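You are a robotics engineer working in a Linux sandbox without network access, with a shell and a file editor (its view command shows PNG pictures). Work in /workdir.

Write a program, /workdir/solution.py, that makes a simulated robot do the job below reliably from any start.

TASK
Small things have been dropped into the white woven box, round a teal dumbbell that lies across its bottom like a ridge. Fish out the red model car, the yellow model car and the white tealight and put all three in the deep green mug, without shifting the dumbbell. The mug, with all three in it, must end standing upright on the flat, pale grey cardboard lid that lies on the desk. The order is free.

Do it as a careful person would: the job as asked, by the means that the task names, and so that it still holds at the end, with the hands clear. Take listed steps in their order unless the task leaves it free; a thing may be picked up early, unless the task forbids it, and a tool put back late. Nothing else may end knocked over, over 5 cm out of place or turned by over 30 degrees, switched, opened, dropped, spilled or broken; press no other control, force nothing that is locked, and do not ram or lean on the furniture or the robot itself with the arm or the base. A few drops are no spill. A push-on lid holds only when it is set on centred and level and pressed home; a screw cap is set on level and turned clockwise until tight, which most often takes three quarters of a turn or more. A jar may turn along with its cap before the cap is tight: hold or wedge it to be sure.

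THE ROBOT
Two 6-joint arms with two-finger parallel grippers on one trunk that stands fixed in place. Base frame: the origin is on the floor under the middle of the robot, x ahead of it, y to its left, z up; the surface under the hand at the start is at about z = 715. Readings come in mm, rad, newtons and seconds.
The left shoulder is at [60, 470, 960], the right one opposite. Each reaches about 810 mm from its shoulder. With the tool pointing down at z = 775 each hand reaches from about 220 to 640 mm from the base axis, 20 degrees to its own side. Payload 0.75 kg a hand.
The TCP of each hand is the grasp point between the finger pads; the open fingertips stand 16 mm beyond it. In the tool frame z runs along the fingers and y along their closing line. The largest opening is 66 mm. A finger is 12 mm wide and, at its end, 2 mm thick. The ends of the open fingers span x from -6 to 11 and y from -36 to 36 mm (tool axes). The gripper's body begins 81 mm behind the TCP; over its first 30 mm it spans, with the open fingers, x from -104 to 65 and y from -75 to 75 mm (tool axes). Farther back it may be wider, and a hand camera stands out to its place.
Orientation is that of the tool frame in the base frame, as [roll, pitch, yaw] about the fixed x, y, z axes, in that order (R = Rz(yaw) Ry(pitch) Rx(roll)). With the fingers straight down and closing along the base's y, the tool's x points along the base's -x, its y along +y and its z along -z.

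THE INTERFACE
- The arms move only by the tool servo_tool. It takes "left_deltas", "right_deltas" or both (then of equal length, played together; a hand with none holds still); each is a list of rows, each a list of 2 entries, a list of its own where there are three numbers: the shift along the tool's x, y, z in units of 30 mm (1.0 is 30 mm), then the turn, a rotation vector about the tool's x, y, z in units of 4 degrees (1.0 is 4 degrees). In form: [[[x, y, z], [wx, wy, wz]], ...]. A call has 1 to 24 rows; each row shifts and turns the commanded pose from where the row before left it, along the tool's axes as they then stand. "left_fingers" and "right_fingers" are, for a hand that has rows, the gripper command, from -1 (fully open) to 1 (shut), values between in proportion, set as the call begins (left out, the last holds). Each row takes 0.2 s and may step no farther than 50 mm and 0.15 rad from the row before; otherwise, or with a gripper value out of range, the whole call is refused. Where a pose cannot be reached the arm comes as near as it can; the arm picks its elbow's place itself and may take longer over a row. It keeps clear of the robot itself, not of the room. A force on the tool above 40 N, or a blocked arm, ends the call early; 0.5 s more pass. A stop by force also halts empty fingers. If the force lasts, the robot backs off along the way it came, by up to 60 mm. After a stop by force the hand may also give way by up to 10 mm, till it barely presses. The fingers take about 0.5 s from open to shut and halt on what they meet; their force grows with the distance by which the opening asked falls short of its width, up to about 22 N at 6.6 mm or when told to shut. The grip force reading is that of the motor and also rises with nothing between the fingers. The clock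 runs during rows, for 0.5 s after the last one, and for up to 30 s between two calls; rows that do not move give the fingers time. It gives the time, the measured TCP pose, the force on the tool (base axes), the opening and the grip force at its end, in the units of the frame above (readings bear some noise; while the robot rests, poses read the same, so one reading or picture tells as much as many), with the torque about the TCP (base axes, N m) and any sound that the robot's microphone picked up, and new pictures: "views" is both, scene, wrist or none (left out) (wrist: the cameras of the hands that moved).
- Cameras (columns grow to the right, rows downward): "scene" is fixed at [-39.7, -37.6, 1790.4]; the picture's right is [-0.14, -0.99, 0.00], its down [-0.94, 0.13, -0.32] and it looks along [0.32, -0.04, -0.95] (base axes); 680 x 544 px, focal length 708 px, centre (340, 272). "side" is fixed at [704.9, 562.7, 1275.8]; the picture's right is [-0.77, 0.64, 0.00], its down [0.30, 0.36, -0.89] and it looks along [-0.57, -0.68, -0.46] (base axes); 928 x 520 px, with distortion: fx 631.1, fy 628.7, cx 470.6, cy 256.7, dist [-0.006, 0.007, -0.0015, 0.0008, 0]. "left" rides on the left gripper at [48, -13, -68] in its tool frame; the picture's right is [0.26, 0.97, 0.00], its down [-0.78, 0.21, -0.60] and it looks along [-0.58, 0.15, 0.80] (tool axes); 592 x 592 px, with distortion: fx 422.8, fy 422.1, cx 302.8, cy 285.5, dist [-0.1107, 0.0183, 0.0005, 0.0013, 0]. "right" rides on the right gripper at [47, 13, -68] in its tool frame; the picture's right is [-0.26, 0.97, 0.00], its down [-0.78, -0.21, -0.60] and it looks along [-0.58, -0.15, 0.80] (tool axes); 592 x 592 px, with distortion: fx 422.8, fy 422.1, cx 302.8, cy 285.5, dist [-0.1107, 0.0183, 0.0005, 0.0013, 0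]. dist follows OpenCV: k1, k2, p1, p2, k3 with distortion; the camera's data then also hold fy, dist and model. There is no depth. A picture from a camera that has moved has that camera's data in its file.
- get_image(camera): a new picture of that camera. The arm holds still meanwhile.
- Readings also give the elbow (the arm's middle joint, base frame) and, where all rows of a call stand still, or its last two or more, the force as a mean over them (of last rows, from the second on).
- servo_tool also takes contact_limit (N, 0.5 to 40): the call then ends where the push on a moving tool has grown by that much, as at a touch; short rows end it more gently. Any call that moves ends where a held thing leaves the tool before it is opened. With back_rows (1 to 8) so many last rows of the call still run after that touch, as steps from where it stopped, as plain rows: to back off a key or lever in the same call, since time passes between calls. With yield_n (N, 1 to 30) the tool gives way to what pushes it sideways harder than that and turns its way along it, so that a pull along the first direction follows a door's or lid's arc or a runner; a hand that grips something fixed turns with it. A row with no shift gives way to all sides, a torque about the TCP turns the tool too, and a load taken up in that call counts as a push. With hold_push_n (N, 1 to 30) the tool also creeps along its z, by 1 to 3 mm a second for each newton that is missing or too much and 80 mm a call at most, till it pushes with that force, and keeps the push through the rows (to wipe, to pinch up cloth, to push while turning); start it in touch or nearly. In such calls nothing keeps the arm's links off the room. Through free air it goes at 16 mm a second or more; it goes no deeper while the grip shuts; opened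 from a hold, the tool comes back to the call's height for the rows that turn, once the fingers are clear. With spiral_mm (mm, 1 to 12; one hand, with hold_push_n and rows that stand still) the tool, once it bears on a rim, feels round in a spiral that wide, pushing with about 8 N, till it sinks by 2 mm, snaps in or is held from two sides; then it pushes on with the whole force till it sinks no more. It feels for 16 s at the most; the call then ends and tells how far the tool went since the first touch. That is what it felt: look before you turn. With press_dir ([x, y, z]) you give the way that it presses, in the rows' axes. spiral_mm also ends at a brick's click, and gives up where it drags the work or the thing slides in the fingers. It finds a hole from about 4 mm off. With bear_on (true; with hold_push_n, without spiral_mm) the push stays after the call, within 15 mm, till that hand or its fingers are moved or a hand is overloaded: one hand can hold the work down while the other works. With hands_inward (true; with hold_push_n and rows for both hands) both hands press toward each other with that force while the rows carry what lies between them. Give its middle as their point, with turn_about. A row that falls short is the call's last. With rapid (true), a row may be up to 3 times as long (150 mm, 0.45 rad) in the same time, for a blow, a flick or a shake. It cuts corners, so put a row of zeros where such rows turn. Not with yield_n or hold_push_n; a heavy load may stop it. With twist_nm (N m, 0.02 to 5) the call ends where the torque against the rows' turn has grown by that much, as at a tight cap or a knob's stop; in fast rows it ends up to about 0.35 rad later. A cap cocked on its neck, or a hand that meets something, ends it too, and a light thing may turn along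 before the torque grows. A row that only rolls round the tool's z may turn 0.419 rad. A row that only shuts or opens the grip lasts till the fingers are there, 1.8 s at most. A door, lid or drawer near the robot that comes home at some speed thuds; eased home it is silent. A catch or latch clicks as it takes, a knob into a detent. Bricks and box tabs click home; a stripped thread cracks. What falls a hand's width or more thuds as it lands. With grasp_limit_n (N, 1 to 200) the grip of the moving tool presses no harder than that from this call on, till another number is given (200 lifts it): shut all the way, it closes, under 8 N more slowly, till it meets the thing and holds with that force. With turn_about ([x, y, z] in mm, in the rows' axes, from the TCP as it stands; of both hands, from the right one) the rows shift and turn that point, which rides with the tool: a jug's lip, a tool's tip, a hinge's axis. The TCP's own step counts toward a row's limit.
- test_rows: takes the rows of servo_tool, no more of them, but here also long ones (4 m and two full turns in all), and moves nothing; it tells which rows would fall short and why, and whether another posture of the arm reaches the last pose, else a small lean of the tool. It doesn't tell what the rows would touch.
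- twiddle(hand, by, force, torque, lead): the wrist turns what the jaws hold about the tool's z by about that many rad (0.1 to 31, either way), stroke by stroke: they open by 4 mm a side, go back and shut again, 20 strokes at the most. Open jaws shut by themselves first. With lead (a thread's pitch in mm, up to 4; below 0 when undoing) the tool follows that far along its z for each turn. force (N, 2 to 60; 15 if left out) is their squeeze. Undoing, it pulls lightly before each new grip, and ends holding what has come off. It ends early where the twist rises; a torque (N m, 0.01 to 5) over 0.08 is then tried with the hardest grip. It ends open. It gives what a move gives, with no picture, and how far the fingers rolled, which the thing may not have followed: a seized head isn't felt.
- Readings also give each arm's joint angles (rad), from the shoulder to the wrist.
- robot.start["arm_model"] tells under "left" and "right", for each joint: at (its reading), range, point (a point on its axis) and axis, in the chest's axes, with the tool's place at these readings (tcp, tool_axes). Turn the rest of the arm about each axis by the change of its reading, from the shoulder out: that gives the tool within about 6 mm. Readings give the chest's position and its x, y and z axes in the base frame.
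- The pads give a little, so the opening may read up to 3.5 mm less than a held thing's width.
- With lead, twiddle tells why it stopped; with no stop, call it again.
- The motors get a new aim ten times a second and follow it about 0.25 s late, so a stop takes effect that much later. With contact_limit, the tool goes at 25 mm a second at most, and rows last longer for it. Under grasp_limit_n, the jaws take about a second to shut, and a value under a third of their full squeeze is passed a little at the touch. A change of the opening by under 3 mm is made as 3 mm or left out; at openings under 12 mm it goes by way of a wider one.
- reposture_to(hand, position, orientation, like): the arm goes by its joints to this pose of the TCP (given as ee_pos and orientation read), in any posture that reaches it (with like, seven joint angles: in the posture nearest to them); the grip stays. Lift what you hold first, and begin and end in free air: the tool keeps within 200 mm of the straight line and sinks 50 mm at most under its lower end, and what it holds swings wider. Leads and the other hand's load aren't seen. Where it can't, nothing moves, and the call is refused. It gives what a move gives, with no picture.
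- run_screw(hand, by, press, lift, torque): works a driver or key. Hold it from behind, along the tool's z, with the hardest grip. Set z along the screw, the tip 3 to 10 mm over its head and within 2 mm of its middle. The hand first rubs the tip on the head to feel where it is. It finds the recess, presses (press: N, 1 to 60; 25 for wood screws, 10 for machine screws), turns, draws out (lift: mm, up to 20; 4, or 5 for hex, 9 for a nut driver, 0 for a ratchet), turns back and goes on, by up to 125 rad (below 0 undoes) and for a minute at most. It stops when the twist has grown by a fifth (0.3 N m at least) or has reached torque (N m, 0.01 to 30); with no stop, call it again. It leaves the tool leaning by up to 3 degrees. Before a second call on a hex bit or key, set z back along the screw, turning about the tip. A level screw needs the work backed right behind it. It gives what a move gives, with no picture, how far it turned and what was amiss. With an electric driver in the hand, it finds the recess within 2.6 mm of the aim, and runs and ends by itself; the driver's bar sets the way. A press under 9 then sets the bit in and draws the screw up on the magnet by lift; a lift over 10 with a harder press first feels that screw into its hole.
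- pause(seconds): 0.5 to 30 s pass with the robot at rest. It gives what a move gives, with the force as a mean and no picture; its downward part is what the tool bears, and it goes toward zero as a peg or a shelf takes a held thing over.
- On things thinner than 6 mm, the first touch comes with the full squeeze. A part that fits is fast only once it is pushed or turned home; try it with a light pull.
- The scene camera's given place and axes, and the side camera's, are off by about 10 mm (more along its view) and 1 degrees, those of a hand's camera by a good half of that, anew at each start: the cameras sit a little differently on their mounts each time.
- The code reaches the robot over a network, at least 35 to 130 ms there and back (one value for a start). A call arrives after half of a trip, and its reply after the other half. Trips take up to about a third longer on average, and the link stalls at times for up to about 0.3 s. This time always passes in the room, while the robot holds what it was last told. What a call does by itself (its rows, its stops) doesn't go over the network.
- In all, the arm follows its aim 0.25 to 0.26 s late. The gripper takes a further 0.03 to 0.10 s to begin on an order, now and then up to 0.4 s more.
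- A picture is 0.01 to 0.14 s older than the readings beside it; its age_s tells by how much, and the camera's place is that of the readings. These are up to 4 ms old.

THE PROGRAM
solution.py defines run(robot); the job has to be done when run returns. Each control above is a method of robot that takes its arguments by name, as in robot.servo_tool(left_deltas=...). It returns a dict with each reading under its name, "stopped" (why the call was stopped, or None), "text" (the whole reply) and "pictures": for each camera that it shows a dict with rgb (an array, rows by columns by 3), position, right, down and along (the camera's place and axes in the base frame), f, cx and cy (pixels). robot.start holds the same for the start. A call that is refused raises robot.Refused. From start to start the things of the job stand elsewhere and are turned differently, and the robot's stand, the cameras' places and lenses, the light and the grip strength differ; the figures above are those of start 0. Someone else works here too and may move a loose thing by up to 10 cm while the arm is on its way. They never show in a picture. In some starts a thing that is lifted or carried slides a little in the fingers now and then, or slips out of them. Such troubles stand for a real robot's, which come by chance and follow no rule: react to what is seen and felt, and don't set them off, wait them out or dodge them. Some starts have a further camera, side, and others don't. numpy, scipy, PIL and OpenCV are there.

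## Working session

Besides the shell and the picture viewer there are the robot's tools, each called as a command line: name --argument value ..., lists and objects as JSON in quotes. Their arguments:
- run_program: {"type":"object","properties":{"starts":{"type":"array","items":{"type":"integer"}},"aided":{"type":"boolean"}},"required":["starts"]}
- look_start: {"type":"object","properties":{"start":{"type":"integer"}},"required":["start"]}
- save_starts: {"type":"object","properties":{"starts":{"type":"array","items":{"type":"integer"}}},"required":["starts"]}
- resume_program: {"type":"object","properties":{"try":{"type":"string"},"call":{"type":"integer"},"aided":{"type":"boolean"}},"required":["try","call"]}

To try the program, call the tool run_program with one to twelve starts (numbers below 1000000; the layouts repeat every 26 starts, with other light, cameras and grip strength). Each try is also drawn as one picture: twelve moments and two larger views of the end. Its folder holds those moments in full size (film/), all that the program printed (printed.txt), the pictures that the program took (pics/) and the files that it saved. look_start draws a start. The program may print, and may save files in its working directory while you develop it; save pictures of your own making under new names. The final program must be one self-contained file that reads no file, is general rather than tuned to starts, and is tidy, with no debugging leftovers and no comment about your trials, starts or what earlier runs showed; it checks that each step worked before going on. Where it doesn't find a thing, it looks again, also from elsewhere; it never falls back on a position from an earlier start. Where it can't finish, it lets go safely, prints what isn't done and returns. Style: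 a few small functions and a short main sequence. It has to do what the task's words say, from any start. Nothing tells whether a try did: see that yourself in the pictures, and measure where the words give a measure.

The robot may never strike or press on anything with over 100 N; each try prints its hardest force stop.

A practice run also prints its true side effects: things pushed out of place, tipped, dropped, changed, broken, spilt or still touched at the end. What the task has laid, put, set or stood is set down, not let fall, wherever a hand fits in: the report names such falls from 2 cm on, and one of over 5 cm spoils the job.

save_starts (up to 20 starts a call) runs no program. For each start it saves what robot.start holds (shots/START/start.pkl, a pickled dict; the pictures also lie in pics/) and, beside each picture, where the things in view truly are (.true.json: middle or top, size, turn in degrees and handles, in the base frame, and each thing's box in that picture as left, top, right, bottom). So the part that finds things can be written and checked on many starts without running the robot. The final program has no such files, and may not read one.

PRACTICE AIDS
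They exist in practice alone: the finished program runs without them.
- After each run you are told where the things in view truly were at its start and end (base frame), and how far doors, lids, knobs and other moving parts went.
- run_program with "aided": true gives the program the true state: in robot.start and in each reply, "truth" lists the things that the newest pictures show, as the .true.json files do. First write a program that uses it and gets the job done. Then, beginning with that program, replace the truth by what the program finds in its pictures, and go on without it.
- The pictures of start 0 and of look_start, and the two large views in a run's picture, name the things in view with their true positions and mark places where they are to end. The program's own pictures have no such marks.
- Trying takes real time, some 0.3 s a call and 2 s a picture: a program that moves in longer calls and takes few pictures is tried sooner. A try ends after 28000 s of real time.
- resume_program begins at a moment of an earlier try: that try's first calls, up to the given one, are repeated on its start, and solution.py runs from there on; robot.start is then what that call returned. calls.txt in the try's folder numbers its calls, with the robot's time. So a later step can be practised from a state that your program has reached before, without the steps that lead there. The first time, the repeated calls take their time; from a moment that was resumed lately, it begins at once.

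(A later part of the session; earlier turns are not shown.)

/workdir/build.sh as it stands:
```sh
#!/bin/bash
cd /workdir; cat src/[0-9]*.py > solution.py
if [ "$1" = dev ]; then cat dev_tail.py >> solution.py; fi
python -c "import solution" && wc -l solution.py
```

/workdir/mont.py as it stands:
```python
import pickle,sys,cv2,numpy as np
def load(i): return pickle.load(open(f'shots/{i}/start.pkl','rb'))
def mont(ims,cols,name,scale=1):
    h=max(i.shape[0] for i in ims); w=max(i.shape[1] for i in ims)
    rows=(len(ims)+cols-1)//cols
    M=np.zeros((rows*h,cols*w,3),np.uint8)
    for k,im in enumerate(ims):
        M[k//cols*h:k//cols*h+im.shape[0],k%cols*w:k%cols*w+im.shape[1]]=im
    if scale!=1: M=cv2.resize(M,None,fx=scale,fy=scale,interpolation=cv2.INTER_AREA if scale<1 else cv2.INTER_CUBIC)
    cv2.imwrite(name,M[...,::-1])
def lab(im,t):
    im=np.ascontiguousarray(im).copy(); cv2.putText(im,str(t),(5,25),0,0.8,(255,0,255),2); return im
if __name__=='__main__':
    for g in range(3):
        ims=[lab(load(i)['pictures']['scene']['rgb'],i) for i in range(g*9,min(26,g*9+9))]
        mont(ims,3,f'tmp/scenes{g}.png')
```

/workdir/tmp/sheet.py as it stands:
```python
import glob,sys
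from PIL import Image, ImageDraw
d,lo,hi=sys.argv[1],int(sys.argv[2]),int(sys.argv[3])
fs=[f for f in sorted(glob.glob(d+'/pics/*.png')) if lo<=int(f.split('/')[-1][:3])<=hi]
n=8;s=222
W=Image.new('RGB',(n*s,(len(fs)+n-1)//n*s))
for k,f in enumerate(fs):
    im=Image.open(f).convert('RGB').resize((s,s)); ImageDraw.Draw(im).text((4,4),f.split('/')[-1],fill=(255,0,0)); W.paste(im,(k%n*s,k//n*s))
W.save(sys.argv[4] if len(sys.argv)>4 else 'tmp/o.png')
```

View /workdir/tmp/o.png

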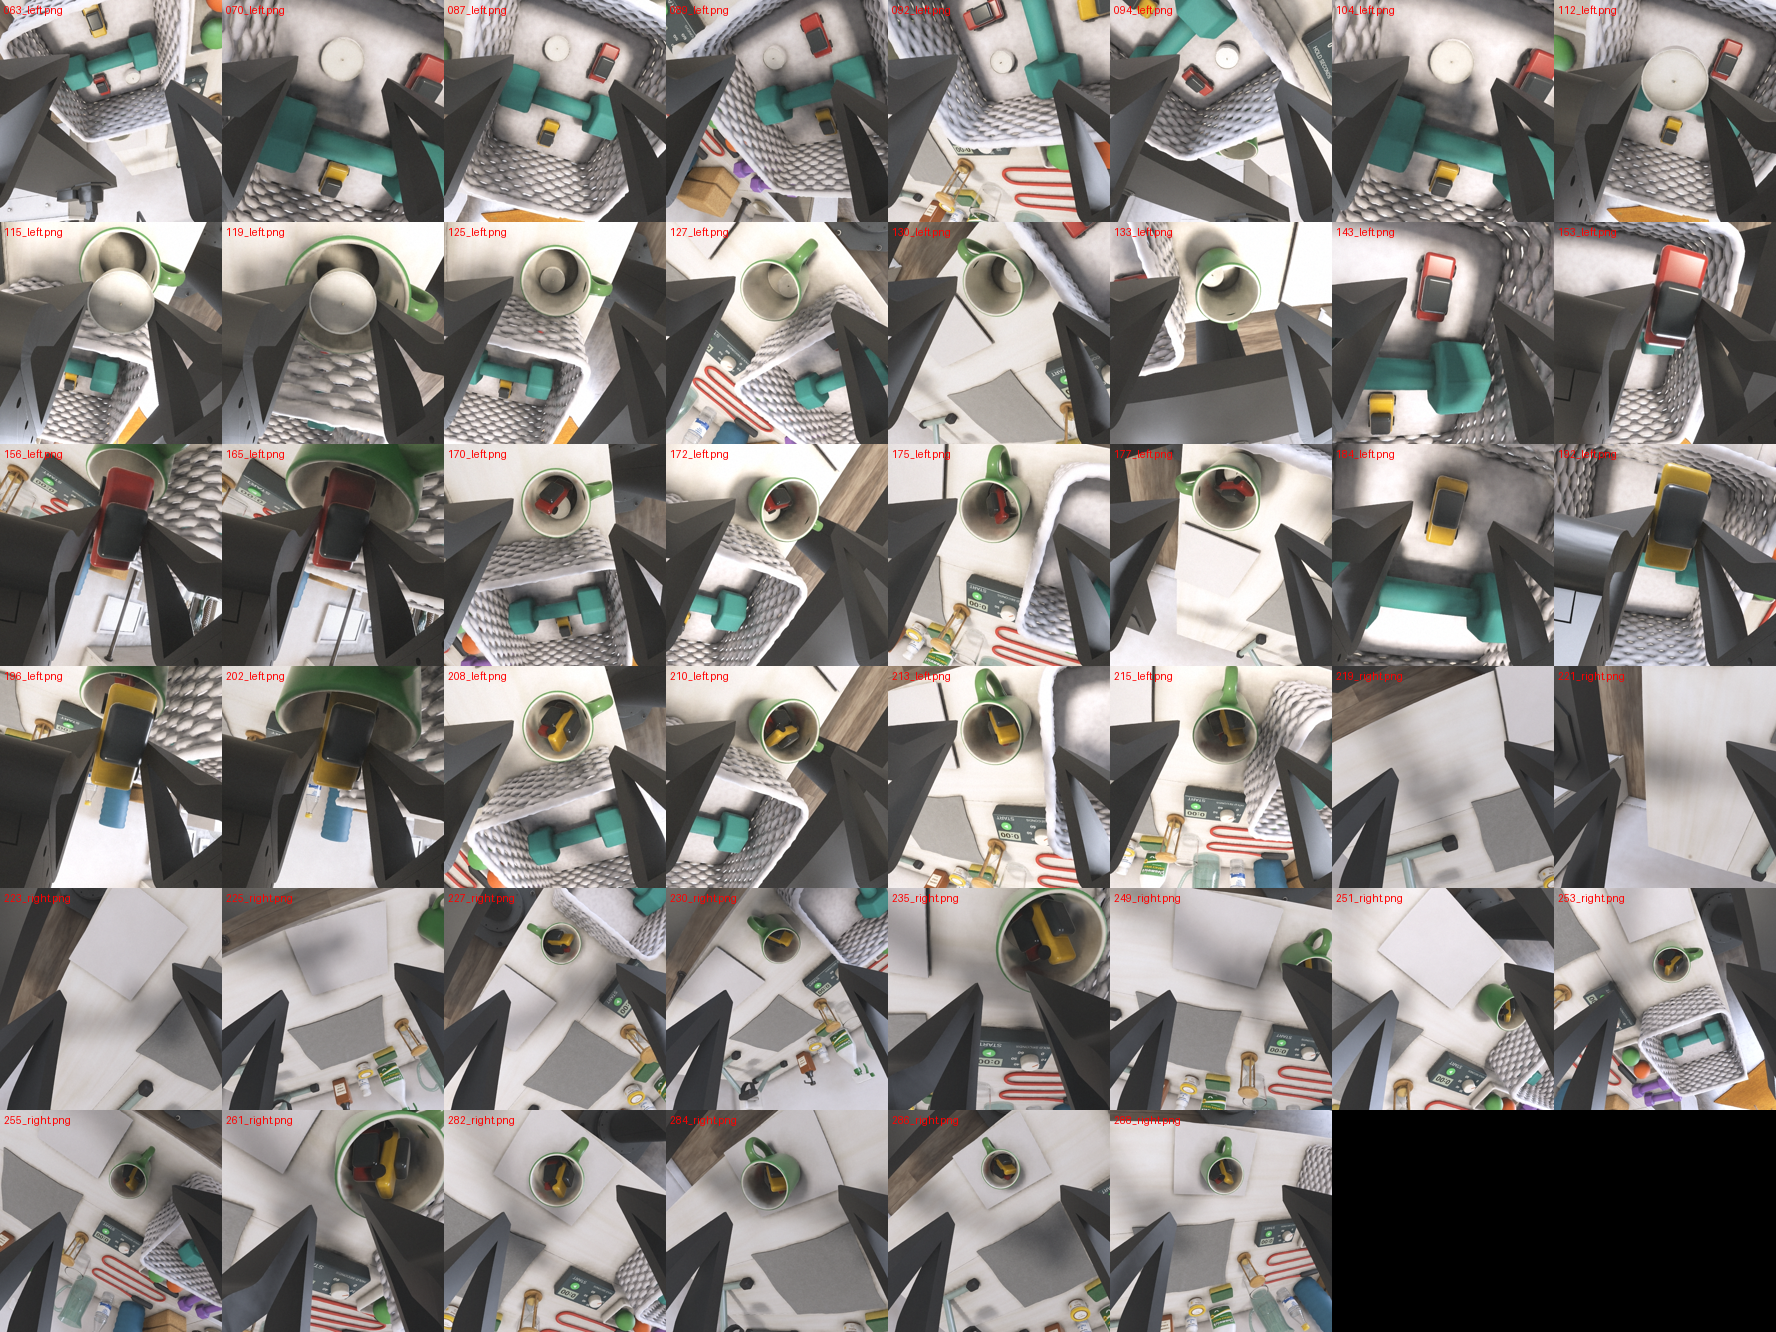

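```bash
cd /workdir && ls runs/023_start10024/film; sed -n '58,125p' runs/023_start10024/calls.txt | cut -c1-170
```

```text
00_0s.png
01_11s.png
02_36s.png
03_55s.png
04_80s.png
05_133s.png
06_173s.png
07_208s.png
08_261s.png
09_309s.png
10_389s.png
11_453s.png
58 127.1 s servo_tool
59 127.9 s servo_tool
60 128.7 s servo_tool
61 129.8 s servo_tool
62 130.6 s servo_tool
63 131.6 s servo_tool
64 133.4 s servo_tool
65 134.6 s servo_tool
66 135.6 s servo_tool
67 137.4 s servo_tool
68 139.4 s servo_tool
69 140.5 s servo_tool
70 140.6 s get_image
71 143.3 s servo_tool
72 143.4 s get_image
73 148.3 s servo_tool
74 148.3 s get_image
75 152.6 s servo_tool
76 152.6 s get_image
77 163.4 s servo_tool
78 168.9 s servo_tool
79 171.6 s servo_tool
80 173.3 s servo_tool
81 174.2 s servo_tool
82 175.8 s servo_tool
83 176.6 s servo_tool
84 176.7 s get_image
85 178.0 s servo_tool
86 179.2 s servo_tool
87 180.2 s servo_tool
88 182.0 s servo_tool
89 183.2 s servo_tool
90 185.0 s servo_tool
91 185.1 s get_image
92 188.0 s servo_tool
93 188.8 s servo_tool
94 188.9 s get_image
95 190.0 s servo_tool
96 191.2 s servo_tool
97 192.4 s servo_tool
98 192.7 s get_image
99 195.1 s servo_tool
100 196.5 s servo_tool
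101 198.3 s servo_tool
102 199.5 s servo_tool
103 199.6 s get_image
104 202.8 s servo_tool
105 202.9 s get_image
106 207.6 s servo_tool
107 207.7 s get_image
108 213.3 s servo_tool
109 214.9 s servo_tool
110 215.0 s get_image
111 223.4 s servo_tool
112 228.9 s servo_tool
113 232.7 s servo_tool
114 234.4 s servo_tool
115 235.3 s servo_tool
116 237.1 s servo_tool
117 237.8 s servo_tool
118 237.9 s get_image
119 239.1 s servo_tool
120 240.3 s servo_tool
121 241.1 s servo_tool
122 241.9 s servo_tool
123 242.9 s servo_tool
124 244.7 s servo_tool
125 245.9 s servo_tool
```

```bash
cd /workdir && python tmp/sheet.py runs/023_start10020 62 400 tmp/o2.png
```

```text
(no output)
```

View /workdir/tmp/o2.png

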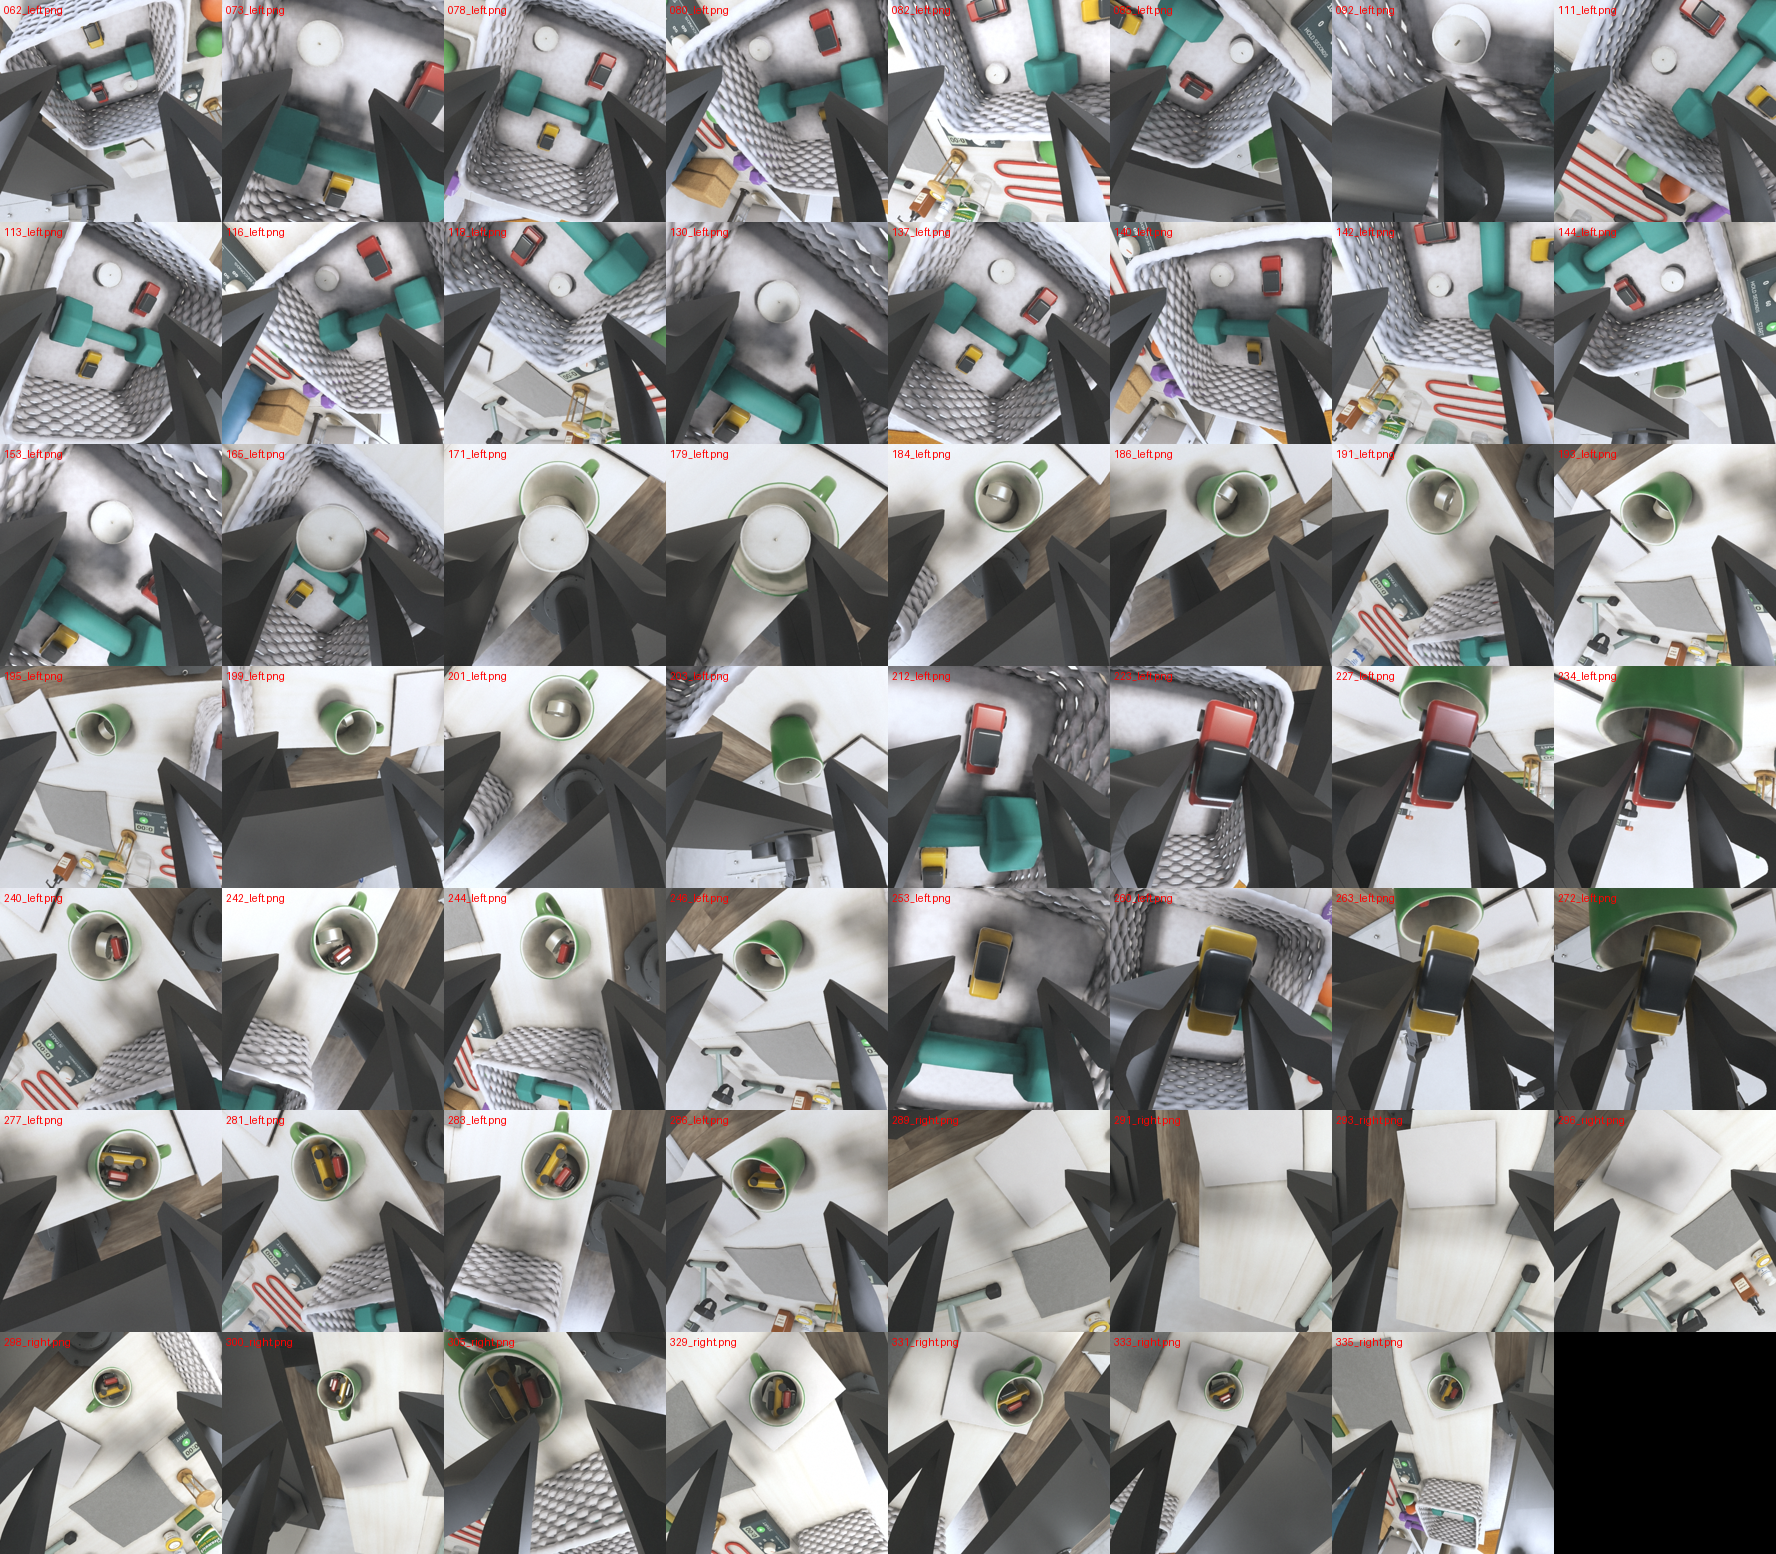

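```bash
cd /workdir && python - <<'E'
import glob, cv2, numpy as np
fs=sorted(glob.glob('runs/023_start10024/film/*.png'))
ims=[cv2.imread(f) for f in fs]
print(ims[0].shape)
ref=ims[1]
rows=[]
for im in ims[2:]:
    d=cv2.absdiff(cv2.GaussianBlur(im,(0,0),.7),cv2.GaussianBlur(ref,(0,0),.7))
    rows.append(cv2.resize(np.clip(d.astype(int)*5,0,255).astype(np.uint8),None,fx=.65,fy=.65,interpolation=cv2.INTER_AREA))
rows=[cv2.resize(ref,None,fx=.65,fy=.65),cv2.resize(ims[5],None,fx=.65,fy=.65)]+rows
cv2.imwrite('tmp/o.png',np.vstack([np.hstack(rows[k:k+4]) for k in (0,4,8)]))
E
```

```text
(400, 640, 3)
```

View /workdir/tmp/o.png

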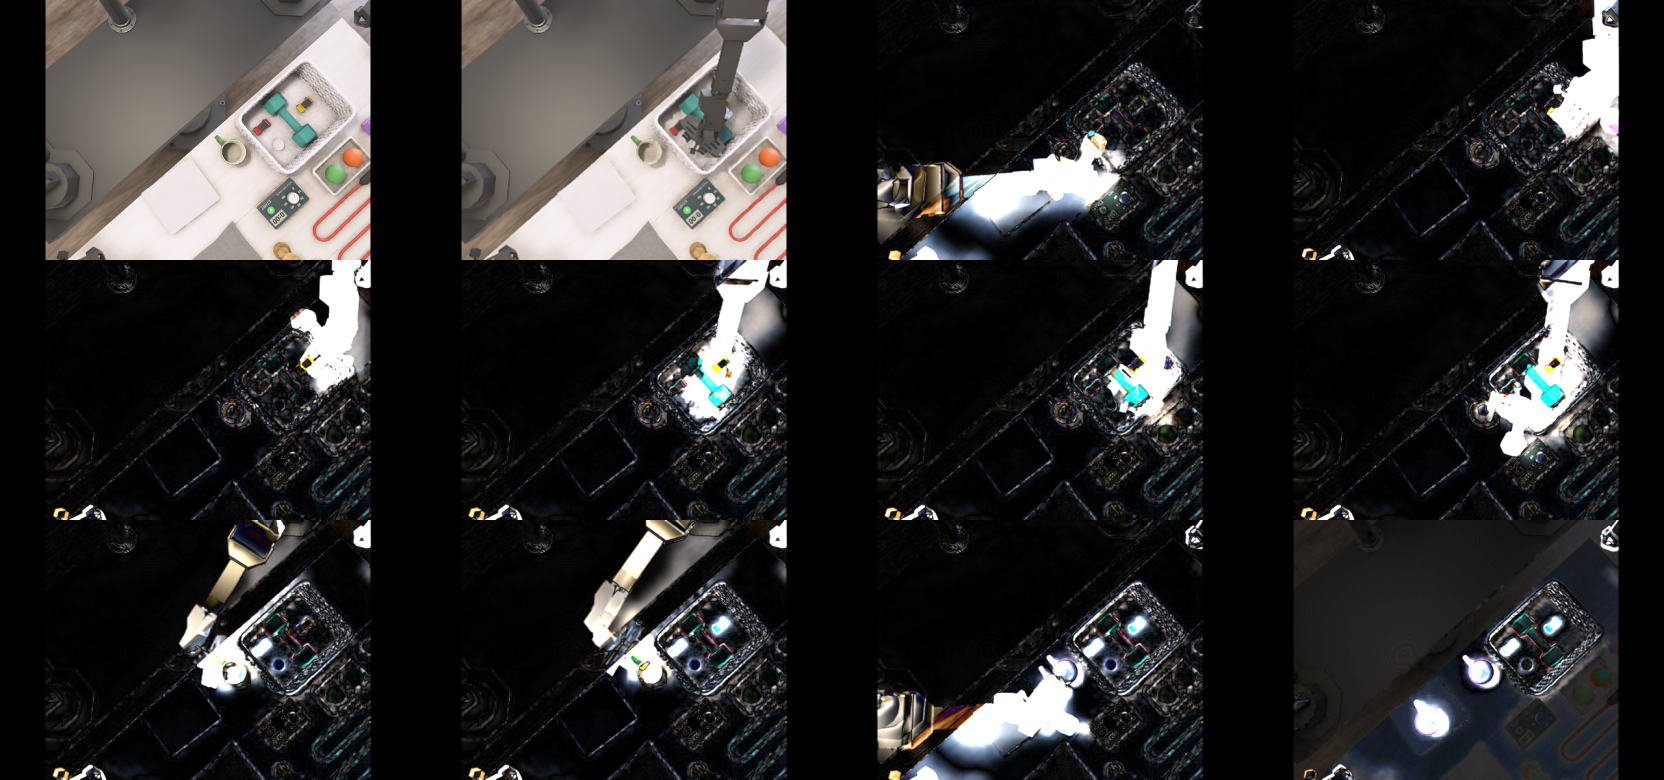

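```bash
cd /workdir && cp solution.py tmp/solution_clean_run023.py && cp -r src tmp/src_ctx7a && ./build.sh dev && cat dev_tail.py | head -120 && cat tr.sh
```

```text
1479 solution.py


# ======== dev tail
import pickle, time, traceback
np.set_printoptions(precision=1, suppress=True, linewidth=250)
_T = dict(depth=0, views=[], truth={}, now=0.0, calls=[])
def _say(*a): print('%5.0f' % _T['now'], ' ' * _T['depth'], *a, file=open('trace.txt', 'a'))
def _d(v):
    if isinstance(v, View): return 'v%s' % getattr(v, 'n', '?')
    if isinstance(v, Arm): return v.side[0].upper()
    if isinstance(v, np.ndarray) and v.shape == (4, 4):
        z = v[:3, 2]
        if z[2] < -0.6: return '<%s y%.0f l%.0f,%.0f>' % (at(v), bearing(-v[:3, 0]), *np.degrees(np.arctan2(-z[:2], -z[2])))
        return '<%s y%.0f t%.0f sx%.0f>' % (at(v), bearing(v[:3, 0]), np.degrees(np.arccos(np.clip(z[2], -1, 1))), slope(v[:3, 0]))
    if isinstance(v, np.ndarray): return str(v) if v.size < 7 else 'arr%d' % len(v)
    if isinstance(v, (float, np.floating)): return '%.2f' % v
    if isinstance(v, (list, tuple)): return '(' + ' '.join(_d(x) for x in v[:4]) + ('..' if len(v) > 4 else '') + ')'
    if isinstance(v, dict) or v.__class__.__name__ in ('Spy',): return ''
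    return str(v)
def _truth(name):
    key = {'red car': 'model car', 'yellow car': 'model car', 'lid': 'box lid'}.get(name, name); o = []
    for t in _T['truth'].get(key, []):
        c = np.array(t['centre'])
        if key == 'mug': c = c + [-19 * np.cos(np.radians(t['yaw'])), -19 * np.sin(np.radians(t['yaw'])), 48]
        o.append('%s y%.0f t%.0f' % (c, t['yaw'], t['tilt']))
    return 'TRUE ' + ' ; '.join(o) if o else ''
def _freeze(v):
    if isinstance(v, View): return ('view', v.n)
    if isinstance(v, Arm): return ('arm', v.side, v.reading)
    if isinstance(v, dict): return {k: _freeze(x) for k, x in v.items()}
    if isinstance(v, (list, tuple)): return [_freeze(x) for x in v]
    return v if isinstance(v, (np.ndarray, str, int, float, type(None))) else None
def _wrap(fn, enter=False, keep=False, short=False):
    f = globals()[fn]
    def g(*a, **k):
        name = next((x for x in a if isinstance(x, str)), 'mug' if 'mug' in fn or fn == 'set_down' else '')
        tag = ''
        if keep: _T['calls'].append((fn, _freeze(a))); tag = '#%d' % (len(_T['calls']) - 1)
        if enter: _say('>', fn + tag, *[_d(x) for x in a])
        _T['depth'] += 1; t = time.process_time()
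        try: r = f(*a, **k)
        finally: _T['depth'] -= 1
        if short: _say(fn, _d(r))
        else: _say('<' if enter else '', fn + tag, *([] if enter else [_d(x) for x in a]), '->', _d(r), '%.0fs' % (time.process_time() - t), _truth(name) if not fn.startswith('plan') else '')
        return r
    globals()[fn] = g
    for n, x in FINDERS.items():
        if x is f: FINDERS[n] = g
for _f in ('survey', 'locate', 'pick', 'drop_in', 'fetch', 'carry_mug', 'set_down', 'stand_on_lid', 'rake', 'bring_mug_near', 'search'):
    if _f in globals(): _wrap(_f, True)
for _f in ('find_car', 'find_tealight', 'find_mug', 'find_lid', 'recheck', 'in_hand', 'find_in_mug', 'plan_grasp', 'plan_release', 'plan_pinch', 'plan_rake', 'find_box', 'calibrate'):
    if _f in globals(): _wrap(_f, keep=True)
for _f in ('fit_solid', 'find_outline', 'glimpse_dumbbell'): _wrap(_f, short=True)
_init, _reach, _grip, _move = View.__init__, Arm.reach, Arm.grip, Arm.move
def _vinit(s, picture, arm=None):
    _init(s, picture, arm); s.n = len(_T['views']); s.truth = dict(_T['truth'])
    s.rec = dict({k: x for k, x in s.__dict__.items() if k in ('K', 'pose', 'side', 'joints', 'opening', 'n', 'truth')}, rgb=cv2.imencode('.png', s.rgb)[1]); _T['views'].append(s.rec)
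    if arm: _T.setdefault('arms', {})[arm.side] = arm
_cal = calibrate
def calibrate(arms, views):
    r = _cal(arms, views)
    for v in views: v.rec['pose'] = v.pose
    return r
def _vreach(s, goal, *a, **k):
    n = _T.get('n', 0); r = _reach(s, goal, *a, **k)
    _say('  reach', _d(goal), r, 'err', at(s.pose) - at(goal), 'lag', at(s.sent) - at(s.reading), 'n', _T['n'] - n, 'w', s.opening); return r
def _vgrip(s, w):
    _grip(s, w); _say('  grip %.0f' % w, '->', s.opening, 'at', at(s.pose), 'lag', at(s.sent) - at(s.reading))
_drag = Arm.drag
def _vdrag(s, touch, way):
    play = s.play
    def p(rows, **k):
        r = play(rows, **k)
        if k: _say('  pressed', at(s.pose) - at(touch), s.reply[s.side + '_wrist_force'])
        return r
    s.play = p; _drag(s, touch, way); del s.play
Arm.drag = _vdrag
def _vmove(s, goal, *a):
    w = s.ways.copy(); p = s.pose; r = _move(s, goal, *a)
    _T.setdefault('moves', []).append((_T['now'], s.side, p, goal, s.pose, w, s.ways.copy(), s.joints(s.sent) - s.joints(s.reading), s.joints(s.pose) - s.joints(goal))); return r
View.__init__, Arm.reach, Arm.grip, Arm.move = _vinit, _vreach, _vgrip, _vmove
class Spy:
    def __init__(s, robot): s.robot, s.start = robot, robot.start
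    def __getattr__(s, n):
        f = getattr(s.robot, n)
        if not callable(f) or isinstance(f, type): return f
        def g(**k):
            r = f(**k); _T['now'] = r.get('time_s', _T['now']); _T['n'] = _T.get('n', 0) + 1
            if r.get('stopped'): _say('!! STOP', r['stopped'][:120], 'call', _T['n'])
            if r.get('truth'):
                new = {}
                for t in r['truth']: new.setdefault(t['name'], []).append(t)
                _T['truth'] = new
                for t in r['truth']:
                    n, c = t['name'], np.array(t['centre'], float)
                    if 'wheels' in n: continue
                    old = _T.setdefault('last', {}).setdefault(n, [])
                    k = int(np.argmin([norm(c - o) for o in old])) if old else None
                    if k is None or (len(old) < len(new[n]) and norm(c - old[k]) > 40): old.append(c)
                    elif norm(c - old[k]) > 4:
                        if len(old) > 1 and len(new[n]) > 1: k = int(np.argmax([min(norm(o - np.array(u['centre'])) for u in new[n]) for o in old]))
                        if c[2] < 800 and old[k][2] < 800 and not (_T.get('carry') and n in ('mug', 'model car', 'tealight') and c[1] < _T['carry']): _say('** MOVED', n, old[k], c, 'yaw', t['yaw'], 'tilt', t['tilt'])
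                        old[k] = c
            return r
        return g
_sol = stand_on_lid
def stand_on_lid(arms, room):
    _T['carry'] = room['box'][1, 3] - 160; _sol(arms, room)
_run = run
def run(robot):
    try: _run(Spy(robot))
    except Exception: _say(traceback.format_exc()); print(traceback.format_exc()[-400:])
    V = _T['views']; arms = {h: (a.offsets, a.mount) for h, a in _T['arms'].items()}
    import resource; _say('peak MB', resource.getrusage(0).ru_maxrss // 1024)
    st = {k: v for k, v in robot.start.items() if k != 'text'}
    st['pictures'] = {k: {a: b for a, b in p.items() if a != 'rgb'} for k, p in st['pictures'].items()}
    pickle.dump(dict(views=V, arms=arms, start=st, calls=_T['calls'], moves=_T.get('moves')), open('log.pkl', 'wb'))
#!/bin/bash
# tr.sh run start from to [more]
f=/workdir/runs/$(printf %03d $1)_start$2/trace.txt
ex="fit_solid\|find_outline\|< search\|< locate\|> locate\|> search\|grip [1-9]\|> fetch\|< fetch\|plan_[a-z]*#[0-9]* R"
[ -z "$5" ] && ex="$ex\|reach <.* True"
grep -v "$ex" $f | awk -v a=$3 -v b=$4 '$1>=a && $1<=b' | sed -e 's/  */ /g' -e 's/\. / /g' -e 's/\.\]/]/g' -e 's/ t0 sx0//g' -e 's/\[ /[/g' | cut -c1-${W:-165}
```

run_program --starts '[10024]' --aided true

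```text
start 10024: the program ran to its end; ended at 409 s after 228 calls; force stops 0; side effects: none; picture: runs/024_start10024/film.png
truly, at the start (base frame, mm): model car middle [380.0, 280.0, 738.0], turned -90.0 degrees; mug middle [318.0, -16.0, 762.0], turned -175.0 degrees; model car middle [340.0, 120.0, 738.0], turned -90.0 degrees; tealight middle [420.0, 120.0, 731.0], turned -90.0 degrees; box lid middle [331.0, -236.0, 721.0], turned -5.0 degrees; dumbbell middle [380.0, 200.0, 756.0], turned 0.0 degrees; woven box middle [380.0, 200.0, 782.0], turned -90.0 degrees; model car rear wheels middle [340.0, 139.0, 729.0], turned to -0.0 degrees (shut 0.0, open 360.0); model car front wheels middle [340.0, 101.0, 729.0], turned to -0.0 degrees (shut 0.0, open 360.0); start key middle [557.0, -45.0, 751.0], slid to -0.0 (shut 0.0, open 2.0); model car front wheels middle [380.0, 261.0, 729.0], turned to -0.0 degrees (shut 0.0, open 360.0); model car rear wheels middle [380.0, 299.0, 729.0], turned to -0.0 degrees (shut 0.0, open 360.0); timer dial middle [575.0, 34.0, 759.0], turned to 0.0 degrees (shut 0.0, open 270.0); stretch timer middle [570.0, 0.0, 733.0], turned -90.0 degrees; hourglass middle [685.0, -105.0, 777.0], turned -90.0 degrees; massage ball middle [610.0, 190.0, 752.0], turned -90.0 degrees
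truly, at the end (base frame, mm): model car middle [332.0, -237.0, 798.0], turned 4.0 degrees; mug middle [316.0, -238.0, 775.0], turned -177.0 degrees; model car middle [332.0, -237.0, 773.0], turned -171.0 degrees; tealight middle [327.0, -241.0, 743.0], turned -84.0 degrees; box lid middle [331.0, -236.0, 721.0], turned -5.0 degrees; dumbbell middle [380.0, 200.0, 756.0], turned 0.0 degrees; model car rear wheels middle [315.0, -238.0, 785.0], turned to -85.7 degrees (shut 0.0, open 360.0); model car front wheels middle [352.0, -236.0, 793.0], turned to 0.2 degrees (shut 0.0, open 360.0); model car rear wheels middle [353.0, -233.0, 771.0], turned to -16.1 degrees (shut 0.0, open 360.0); model car front wheels middle [317.0, -239.0, 758.0], turned to 25.7 degrees (shut 0.0, open 360.0); woven box middle [380.0, 200.0, 782.0], turned -90.0 degrees; left pedal middle [670.0, -588.0, 896.0], turned to -0.0 degrees (shut 0.0, open 360.0); dumbbell middle [640.0, 400.0, 741.0], turned 5.0 degrees; massage ball middle [610.0, 270.0, 752.0], turned -90.0 degrees
truly, parts that move: model car rear wheels turns from 0 (shut) to 360 (open) degrees: -0 at the start, -0 to 3.8 on the way, 3.8 at the end; model car front wheels turns from 0 (shut) to 360 (open) degrees: -0 at the start, -0 to 3.8 on the way, 3.8 at the end; start key slides from 0 (shut) to 2 (open) mm: -0 at the start, -0 to -0 on the way, -0 at the end; model car front wheels turns from 0 (shut) to 360 (open) degrees: -0 at the start, -0 to -0 on the way, -0 at the end; model car rear wheels turns from 0 (shut) to 360 (open) degrees: -0 at the start, -0 to -0 on the way, -0 at the end; timer dial turns from 0 (shut) to 270 (open) degrees: 0 at the start, 0 to 0 on the way, 0 at the end; model car front wheels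 turns from 0 (shut) to 360 (open) degrees: -0 at the start, -0 to 28.1 on the way, 24.4 at the end; left pedal turns from 0 (shut) to 360 (open) degrees: -0 at the start, -0 to -0 on the way, -0 at the end
```

```bash
cd /workdir && W=200 ./tr.sh 24 10024 80 260 | head -70; python - <<'E'
import json,numpy as np
np.set_printoptions(precision=2,suppress=True)
for n in ('070','104','143','184'):
    j=json.load(open(f'runs/023_start10024/pics/{n}_left.json')); print(n,{k:j[k] for k in ('position','right','down','along')})
E
```

```text
 84 calibrate#0 (L R) (v1 v2 v3 v4..) -> (arr1426 True) 13s 
 84 find_box#1 <[381.1 202.1 760.4] y1> arr1426 -> <[380 199.4 715 ] y0> 0s 
 84 find_tealight#2 (v12 v13 v14 v15..) tealight [380 199.4 715 ] 175 -> <[421.7 123.1 733.2] y0> 5s TRUE [420 120 731] y-90 t0
 84 find_car#3 (v12 v13 v14 v15..) red car [380 199.4 715 ] 175 -> <[342.2 121.9 738.1] y90 t2 sx0> 1s TRUE [380 280 738] y-90 t0 ; [340 120 738] y-90 t0
 84 find_car#4 (v12 v13 v14 v15..) yellow car [380 199.4 715 ] 175 -> <[380.6 281.9 737.3] y90 t1 sx1> 1s TRUE [380 280 738] y-90 t0 ; [340 120 738] y-90 t0
 84 find_mug#5 (v1 v3 v5 v7..) mug [400 -100 0] 330 -> <[338.4 -13.6 811.7] y-168> 5s TRUE [336.9 -14.3 810 ] y-175 t0
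 84 < survey -> None 27s 
 84 plan_grasp#6 L tealight -> (<[416 127.6 746 ] y93 l-10,10> 58.44 6.58) 1s 
 84 > pick L tealight <[416 127.6 746 ] y93 l-10,10> 58.44
 122 recheck#8 v23 tealight -> <[422.6 121.6 734.1] y0> 0s TRUE [420 120 731] y-90 t0
 128 grip 0 -> 38.0 at [418.4 122.5 745.5] lag [-1 1.7 -5.4]
 129 ** MOVED tealight [420 120 731] [418 121 759] yaw -91.0 tilt 1
 131 < pick -> <[-1.1 0 11.9] y95 l-12,19> 1s TRUE [415 127 892] y-90 t1
 131 > drop_in L tealight <[-1.1 0 11.9] y95 l-12,19>
 131 in_hand#9 v24 tealight <[-1.1 0 11.9] y95 l-12,19> -> <[-1.1 0 11.9] y95 l-12,19> 0s TRUE [415 127 893] y-90 t1
 131 plan_release#10 L tealight <[-1.1 0 11.9] y95 l-12,19> 45.70 -> (<[338.8 -12.2 824.2] y93 l-6,3> 2.83) 0s 
 135 in_hand#11 v25 tealight <[-1.1 0 11.9] y95 l-12,19> -> <[-1.1 0 11.9] y95 l-12,19> 0s TRUE [331 -8 875] y-91 t8
 135 recheck#12 v25 mug -> <[338.4 -12.2 812.5] y-168> 0s TRUE [336.9 -14.3 810 ] y-175 t0
 141 in_hand#13 v26 tealight <[-1.1 0 11.9] y95 l-12,19> -> <[-1.1 0 11.9] y95 l-12,19> 0s TRUE [337 -12 811] y-91 t7
 141 recheck#14 v26 mug -> <[338.6 -12.1 811.8] y-168> 0s TRUE [336.9 -14.3 810 ] y-175 t0
 143 < drop_in -> True 1s TRUE [338 -18 730] y-91 t0
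 163 find_in_mug#15 (v27 v28 v29 v30) tealight -> <[340.5 -16.2 734.1] y0> 1s TRUE [338 -18 730] y-91 t0
 163 plan_grasp#16 L red car -> (<[344.8 126.3 747.9] y90 l11,17> 56.95 2.29) 1s 
 163 > pick L red car <[344.8 126.3 747.9] y90 l11,17> 56.95
 186 recheck#18 v31 red car -> <[342.5 121.3 737.8] y90 t2 sx0> 0s TRUE [380 280 738] y-90 t0 ; [340 120 738] y-90 t0
 193 grip 0 -> 28.2 at [344.4 125.6 747.2] lag [-2.5 4 -5.9]
 195 !! STOP stopped in row 4 (left hand): the held thing left the tool; the commanded pose is now the measured one call 100
 195 reach <[345.1 125.6 777.9] y90 l11,17> False err [-1.1 1.6 -3.5] lag [0 0 0] n 1 w 0.0
 195 < pick -> None 0s TRUE [380 280 738] y-90 t0 ; [340 121 738] y-86 t0
 213 find_car#19 (v32 v33 v34 v35) red car [344.1 127.2 735 ] 170 -> <[341.4 123 736.8] y95> 0s TRUE [380 280 738] y-90 t0 ; [340 121 738] y-86 t0
 213 plan_grasp#20 L red car -> (<[345.4 128.5 746.1] y91 l10,16> 51.81 3.36) 1s 
 213 > pick L red car <[345.4 128.5 746.1] y91 l10,16> 51.81
 224 recheck#22 v36 red car -> <[341.9 122.7 737.2] y95> 0s TRUE [380 280 738] y-90 t0 ; [340 121 738] y-86 t0
 231 ** MOVED model car [340 120 738] [345 122 739] yaw -92.0 tilt 6
 231 grip 0 -> 27.1 at [347.8 129.3 745 ] lag [-4.7 3.8 -8.3]
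 232 ** MOVED model car [345 122 739] [342 123 766] yaw -93.0 tilt 7
 234 < pick -> <[4.1 0 10.1] y-0 l-15,-9> 0s TRUE [380 280 738] y-90 t0 ; [343 122 905] y-93 t6
 234 > drop_in L red car <[4.1 0 10.1] y-0 l-15,-9>
 234 in_hand#23 v37 red car <[4.1 0 10.1] y-0 l-15,-9> -> <[4.7 -0.1 7.1] y0 l-14,-9> 0s TRUE [380 280 738] y-90 t0 ; [343 122 905] y-93 t6
 234 plan_release#24 L red car <[4.7 -0.1 7.1] y0 l-14,-9> 37 -> (<[339.1 -14 830.3] y21 l-42,-17> 2.13) 1s 
 240 in_hand#25 v38 red car <[4.7 -0.1 7.1] y0 l-14,-9> -> <[4.7 -0.2 6.6] y-0 l-15,-9> 0s TRUE [380 280 738] y-90 t0 ; [294 -29 871] y-159 t60
 240 recheck#26 v38 mug -> <[335.1 -13.9 812.6] y-168> 0s TRUE [336.9 -14.3 810 ] y-175 t0
 246 in_hand#27 v39 red car <[4.7 -0.2 6.6] y-0 l-15,-9> -> <[1.9 -0.1 9.3] y-0 l-15,-8> 0s TRUE [380 280 738] y-90 t0 ; [335 -14 819] y-159 t60
 246 recheck#28 v39 mug -> <[336.9 -13 812.1] y-168> 0s TRUE [336.9 -14.3 810 ] y-175 t0
 248 ** MOVED tealight [338 -18 730] [331 -19 731] yaw -82.0 tilt 1
 248 < drop_in -> True 1s TRUE [380 280 738] y-90 t0 ; [335 -14 760] y-167 t20
070 {'position': [421.0, 91.0, 872.9], 'right': [-0.9349, -0.343, -0.0921], 'down': [-0.3484, 0.8354, 0.425], 'along': [-0.0687, 0.4294, -0.9004]}
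104 {'position': [419.6, 92.2, 870.5], 'right': [-0.9379, -0.3343, -0.0931], 'down': [-0.3404, 0.8342, 0.4338], 'along': [-0.0674, 0.4387, -0.8961]}
143 {'position': [369.9, 100.3, 873.9], 'right': [-0.9387, -0.2508, 0.2365], 'down': [-0.1529, 0.9178, 0.3665], 'along': [-0.309, 0.3078, -0.8999]}
184 {'position': [363.8, 299.6, 876.3], 'right': [0.956, 0.2745, 0.1037], 'down': [0.2222, -0.908, 0.3551], 'along': [0.1916, -0.3165, -0.9291]}
```

```bash
cd /workdir && cat tmp/mkresume.py; cat dev.py | head -80
```

```text
# usage: mkresume.py RUN START CALLNO(of logged call whose room is used) 'python body'
import sys,base64; sys.path.insert(0,'/workdir')
from dev import *
r,s,n=map(int,sys.argv[1:4]); L=Log(r,s)
room=[a for a in L.calls[n][1] if isinstance(a,dict)][0]
st={k:v for k,v in L.L['start'].items() if k!='truth'}
blob=base64.b64encode(pickle.dumps((st,L.L['arms'],room))).decode()
open('/workdir/solution.py','a').write('''
import base64, types
def _run(robot):
    st, cal, room = pickle.loads(base64.b64decode(%r))
    arms = []
    for h in ("left", "right"):
        a = Arm(types.SimpleNamespace(start=st), h); a.robot, a.reply = robot, robot.start; a.offsets, a.mount = cal[h]; a.reply = robot.reposture_to(hand=h, position=a.reply[h+'_ee_pos'], orientation=a.reply[h+'_orientation'], like=a.reply[h+'_joint angles']); a.start_anew(); arms.append(a)
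    arms[0].other, arms[1].other = arms[::-1]; arms[1].parked = True
    robot.robot.start = st
    _T['arms'] = {a.side: a for a in arms}
%s
    for arm in arms: arm.park()
''' % (blob, '\n'.join('    '+l for l in sys.argv[4].split(';'))))
import pickle,glob,types,sys,time,json
src=''.join(open(f).read() for f in sorted(glob.glob('/workdir/src/[0-9]*.py')))
open('/workdir/tmp/built.py','w').write(src); sys.path.insert(0,'/workdir/tmp')
from built import *
import built
from mont import mont,lab
np.set_printoptions(precision=1,suppress=True,linewidth=220)
S8=(0,2,4,8,11,15,17,20)
def mkview(d):
    v=View.__new__(View); v.__dict__.update(d); v.rgb=cv2.imdecode(d["rgb"],1); v.arm=None; return v
def load8(s,run='008'):
    L=pickle.load(open(f'/workdir/runs/{run}_start{s}/log.pkl','rb'))
    rb=types.SimpleNamespace(start=L['start']); arms={h:Arm(rb,h) for h in('left','right')}
    V=[mkview(d) for d in L['views']]
    return arms,V,L['start']
def true(s,name):
    from truth import things
    return [t for t in things(s%26) if t['name']==name]
def cal8(s):
    arms,V,st=load8(s); C,P=pickle.load(open('/workdir/tmp/cal8.pkl','rb'))[s]
    for h,a in arms.items(): a.offsets,a.mount=C[h]
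    for v in V:
        if v.tag!='scene': v.arm=a=arms[v.side]; v.pose=a.forward(v.joints+a.offsets)@a.mount
    return arms,V,P
def crop(v,X,r=45,n=220):
    X=np.array(X,float); c=v.project(X); d=(X-at(v.pose))@v.pose[:3,2]; k=n/2/(r*v.K[0,0]/d)
    return cv2.warpAffine(v.rgb,np.array([[k,0,n/2-k*c[0]],[0,k,n/2-k*c[1]]]),(n,n),flags=cv2.INTER_CUBIC),lambda P:(v.project(P)-c)*k+n/2

class Log:
    def __init__(s, run, start):
        L=pickle.load(open(f'/workdir/runs/{run:03d}_start{start}/log.pkl','rb')); s.L=L
        st=L['start']; rb=types.SimpleNamespace(start=st); s.arms={h:Arm(rb,h) for h in('left','right')}
        for h,(o,m) in L['arms'].items(): s.arms[h].offsets,s.arms[h].mount=o,m
        s.V=[]
        for d in L['views']:
            v=mkview(d); v.arm=s.arms[d['side']] if 'side' in d else None; s.V.append(v)
        s.calls=L['calls']
    def thaw(s,v):
        if isinstance(v,tuple) and v and v[0]=='view': return s.V[v[1]]
        if isinstance(v,tuple) and v and v[0]=='arm':
            a=s.arms[v[1]]; a.reply={v[1]+'_ee_pos':at(v[2]),v[1]+'_orientation':Rotation.from_matrix(v[2][:3,:3]).as_euler('xyz'),v[1]+'_gripper_width':27.}; return a
        if isinstance(v,dict): return {k:s.thaw(x) for k,x in v.items()}
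        if isinstance(v,list): return [s.thaw(x) for x in v]
        return v
    def args(s,n): return s.thaw(s.calls[n][1])
    def call(s,n): return getattr(built,s.calls[n][0])(*s.args(n))
```

```bash
cd /workdir && sed -n '52,58p' runs/023_start10024/calls.txt; cat > solution.py <<'E'
def run(robot):
    s = robot.start
    print(s["left_ee_pos"], s["left_orientation"], s["left_gripper_width"], s["left_wrist_force"], s.get("stopped"))
    for cam in ("scene", "left"):
        r = robot.get_image(camera=cam)
        print(cam, [(t["name"], t["centre"], t["yaw"]) for t in r["truth"] if t["name"] in ("woven box", "tealight") or (t["name"] == "dumbbell" and t["centre"][0] < 500)])
    raise SystemExit
E
```

```text
52 120.3 s servo_tool
53 122.1 s servo_tool
54 122.9 s servo_tool
55 124.6 s servo_tool
56 124.7 s get_image
57 126.3 s servo_tool
58 127.1 s servo_tool
```

resume_program --try "023_start10024" --call 63 --aided true

```text
start 10024: the program ran to its end; ended at 132 s after 2 calls; force stops 0; side effects: woven box is still touched; picture: runs/025_start10024/film.png
truly, at the start (base frame, mm): model car middle [380.0, 280.0, 738.0], turned -90.0 degrees; mug middle [318.0, -16.0, 762.0], turned -175.0 degrees; model car middle [340.0, 120.0, 738.0], turned -90.0 degrees; tealight middle [420.0, 120.0, 731.0], turned -90.0 degrees; box lid middle [331.0, -236.0, 721.0], turned -5.0 degrees; dumbbell middle [380.0, 200.0, 756.0], turned 0.0 degrees; woven box middle [380.0, 200.0, 782.0], turned -90.0 degrees; model car rear wheels middle [340.0, 139.0, 729.0], turned to -0.0 degrees (shut 0.0, open 360.0); model car front wheels middle [340.0, 101.0, 729.0], turned to -0.0 degrees (shut 0.0, open 360.0); start key middle [557.0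, -45.0, 751.0], slid to -0.0 (shut 0.0, open 2.0); model car front wheels middle [380.0, 261.0, 729.0], turned to -0.0 degrees (shut 0.0, open 360.0); model car rear wheels middle [380.0, 299.0, 729.0], turned to -0.0 degrees (shut 0.0, open 360.0); timer dial middle [575.0, 34.0, 759.0], turned to 0.0 degrees (shut 0.0, open 270.0); stretch timer middle [570.0, 0.0, 733.0], turned -90.0 degrees; hourglass middle [685.0, -105.0, 777.0], turned -90.0 degrees; massage ball middle [610.0, 190.0, 752.0], turned -90.0 degrees
truly, at the end (base frame, mm): model car middle [380.0, 280.0, 738.0], turned -90.0 degrees; mug middle [318.0, -16.0, 762.0], turned -175.0 degrees; model car middle [340.0, 120.0, 738.0], turned -90.0 degrees; tealight middle [420.0, 120.0, 731.0], turned -90.0 degrees; box lid middle [331.0, -236.0, 721.0], turned -5.0 degrees; dumbbell middle [380.0, 200.0, 756.0], turned 0.0 degrees; model car rear wheels middle [340.0, 139.0, 729.0], turned to -0.0 degrees (shut 0.0, open 360.0); model car front wheels middle [340.0, 101.0, 729.0], turned to -0.0 degrees (shut 0.0, open 360.0); woven box middle [380.0, 200.0, 782.0], turned -90.0 degrees; model car rear wheels middle [380.0, 299.0, 729.0], turned to -0.0 degrees (shut 0.0, open 360.0); timer dial middle [575.0, 34.0, 759.0], turned to 0.0 degrees (shut 0.0, open 270.0); stretch timer middle [570.0, 0.0, 733.0], turned -90.0 degrees; massage ball middle [610.0, 190.0, 752.0], turned -90.0 degrees; start key middle [557.0, -45.0, 751.0], slid to -0.0 (shut 0.0, open 2.0); ball tray middle [610.0, 230.0, 730.0], turned -90.0 degrees; massage ball middle [610.0, 270.0, 752.0], turned -90.0 degrees
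truly, parts that move: model car rear wheels turns from 0 (shut) to 360 (open) degrees: -0 at the start, -0 to -0 on the way, -0 at the end; model car front wheels turns from 0 (shut) to 360 (open) degrees: -0 at the start, -0 to -0 on the way, 0 at the end; start key slides from 0 (shut) to 2 (open) mm: -0 at the start, -0 to -0 on the way, -0 at the end; model car front wheels turns from 0 (shut) to 360 (open) degrees: -0 at the start, -0 to -0 on the way, 0 at the end; model car rear wheels turns from 0 (shut) to 360 (open) degrees: -0 at the start, -0 to -0 on the way, -0 at the end; timer dial turns from 0 (shut) to 270 (open) degrees: 0 at the start, 0 to 0 on the way, 0 at the end; model car front wheels turns from 0 (shut) to 360 (open) degrees: -0 at the start, -0 to -0 on the way, -0 at the end; left pedal turns from 0 (shut) to 360 (open) degrees: -0 at the start, -0 to -0 on the way, -0 at the end
[417.6, 123.9, 743.8] [-3.0, -0.174, -1.497] 58.3 [-13.2, 14.2, 12.8] None
scene [('tealight', [420.0, 120.0, 731.0], -90.0), ('dumbbell', [380.0, 200.0, 756.0], 0.0), ('woven box', [380.0, 200.0, 782.0], -90.0)]
left [('tealight', [420.0, 120.0, 731.0], -90.0), ('dumbbell', [380.0, 200.0, 756.0], 0.0), ('woven box', [380.0, 200.0, 782.0], -90.0)]
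```

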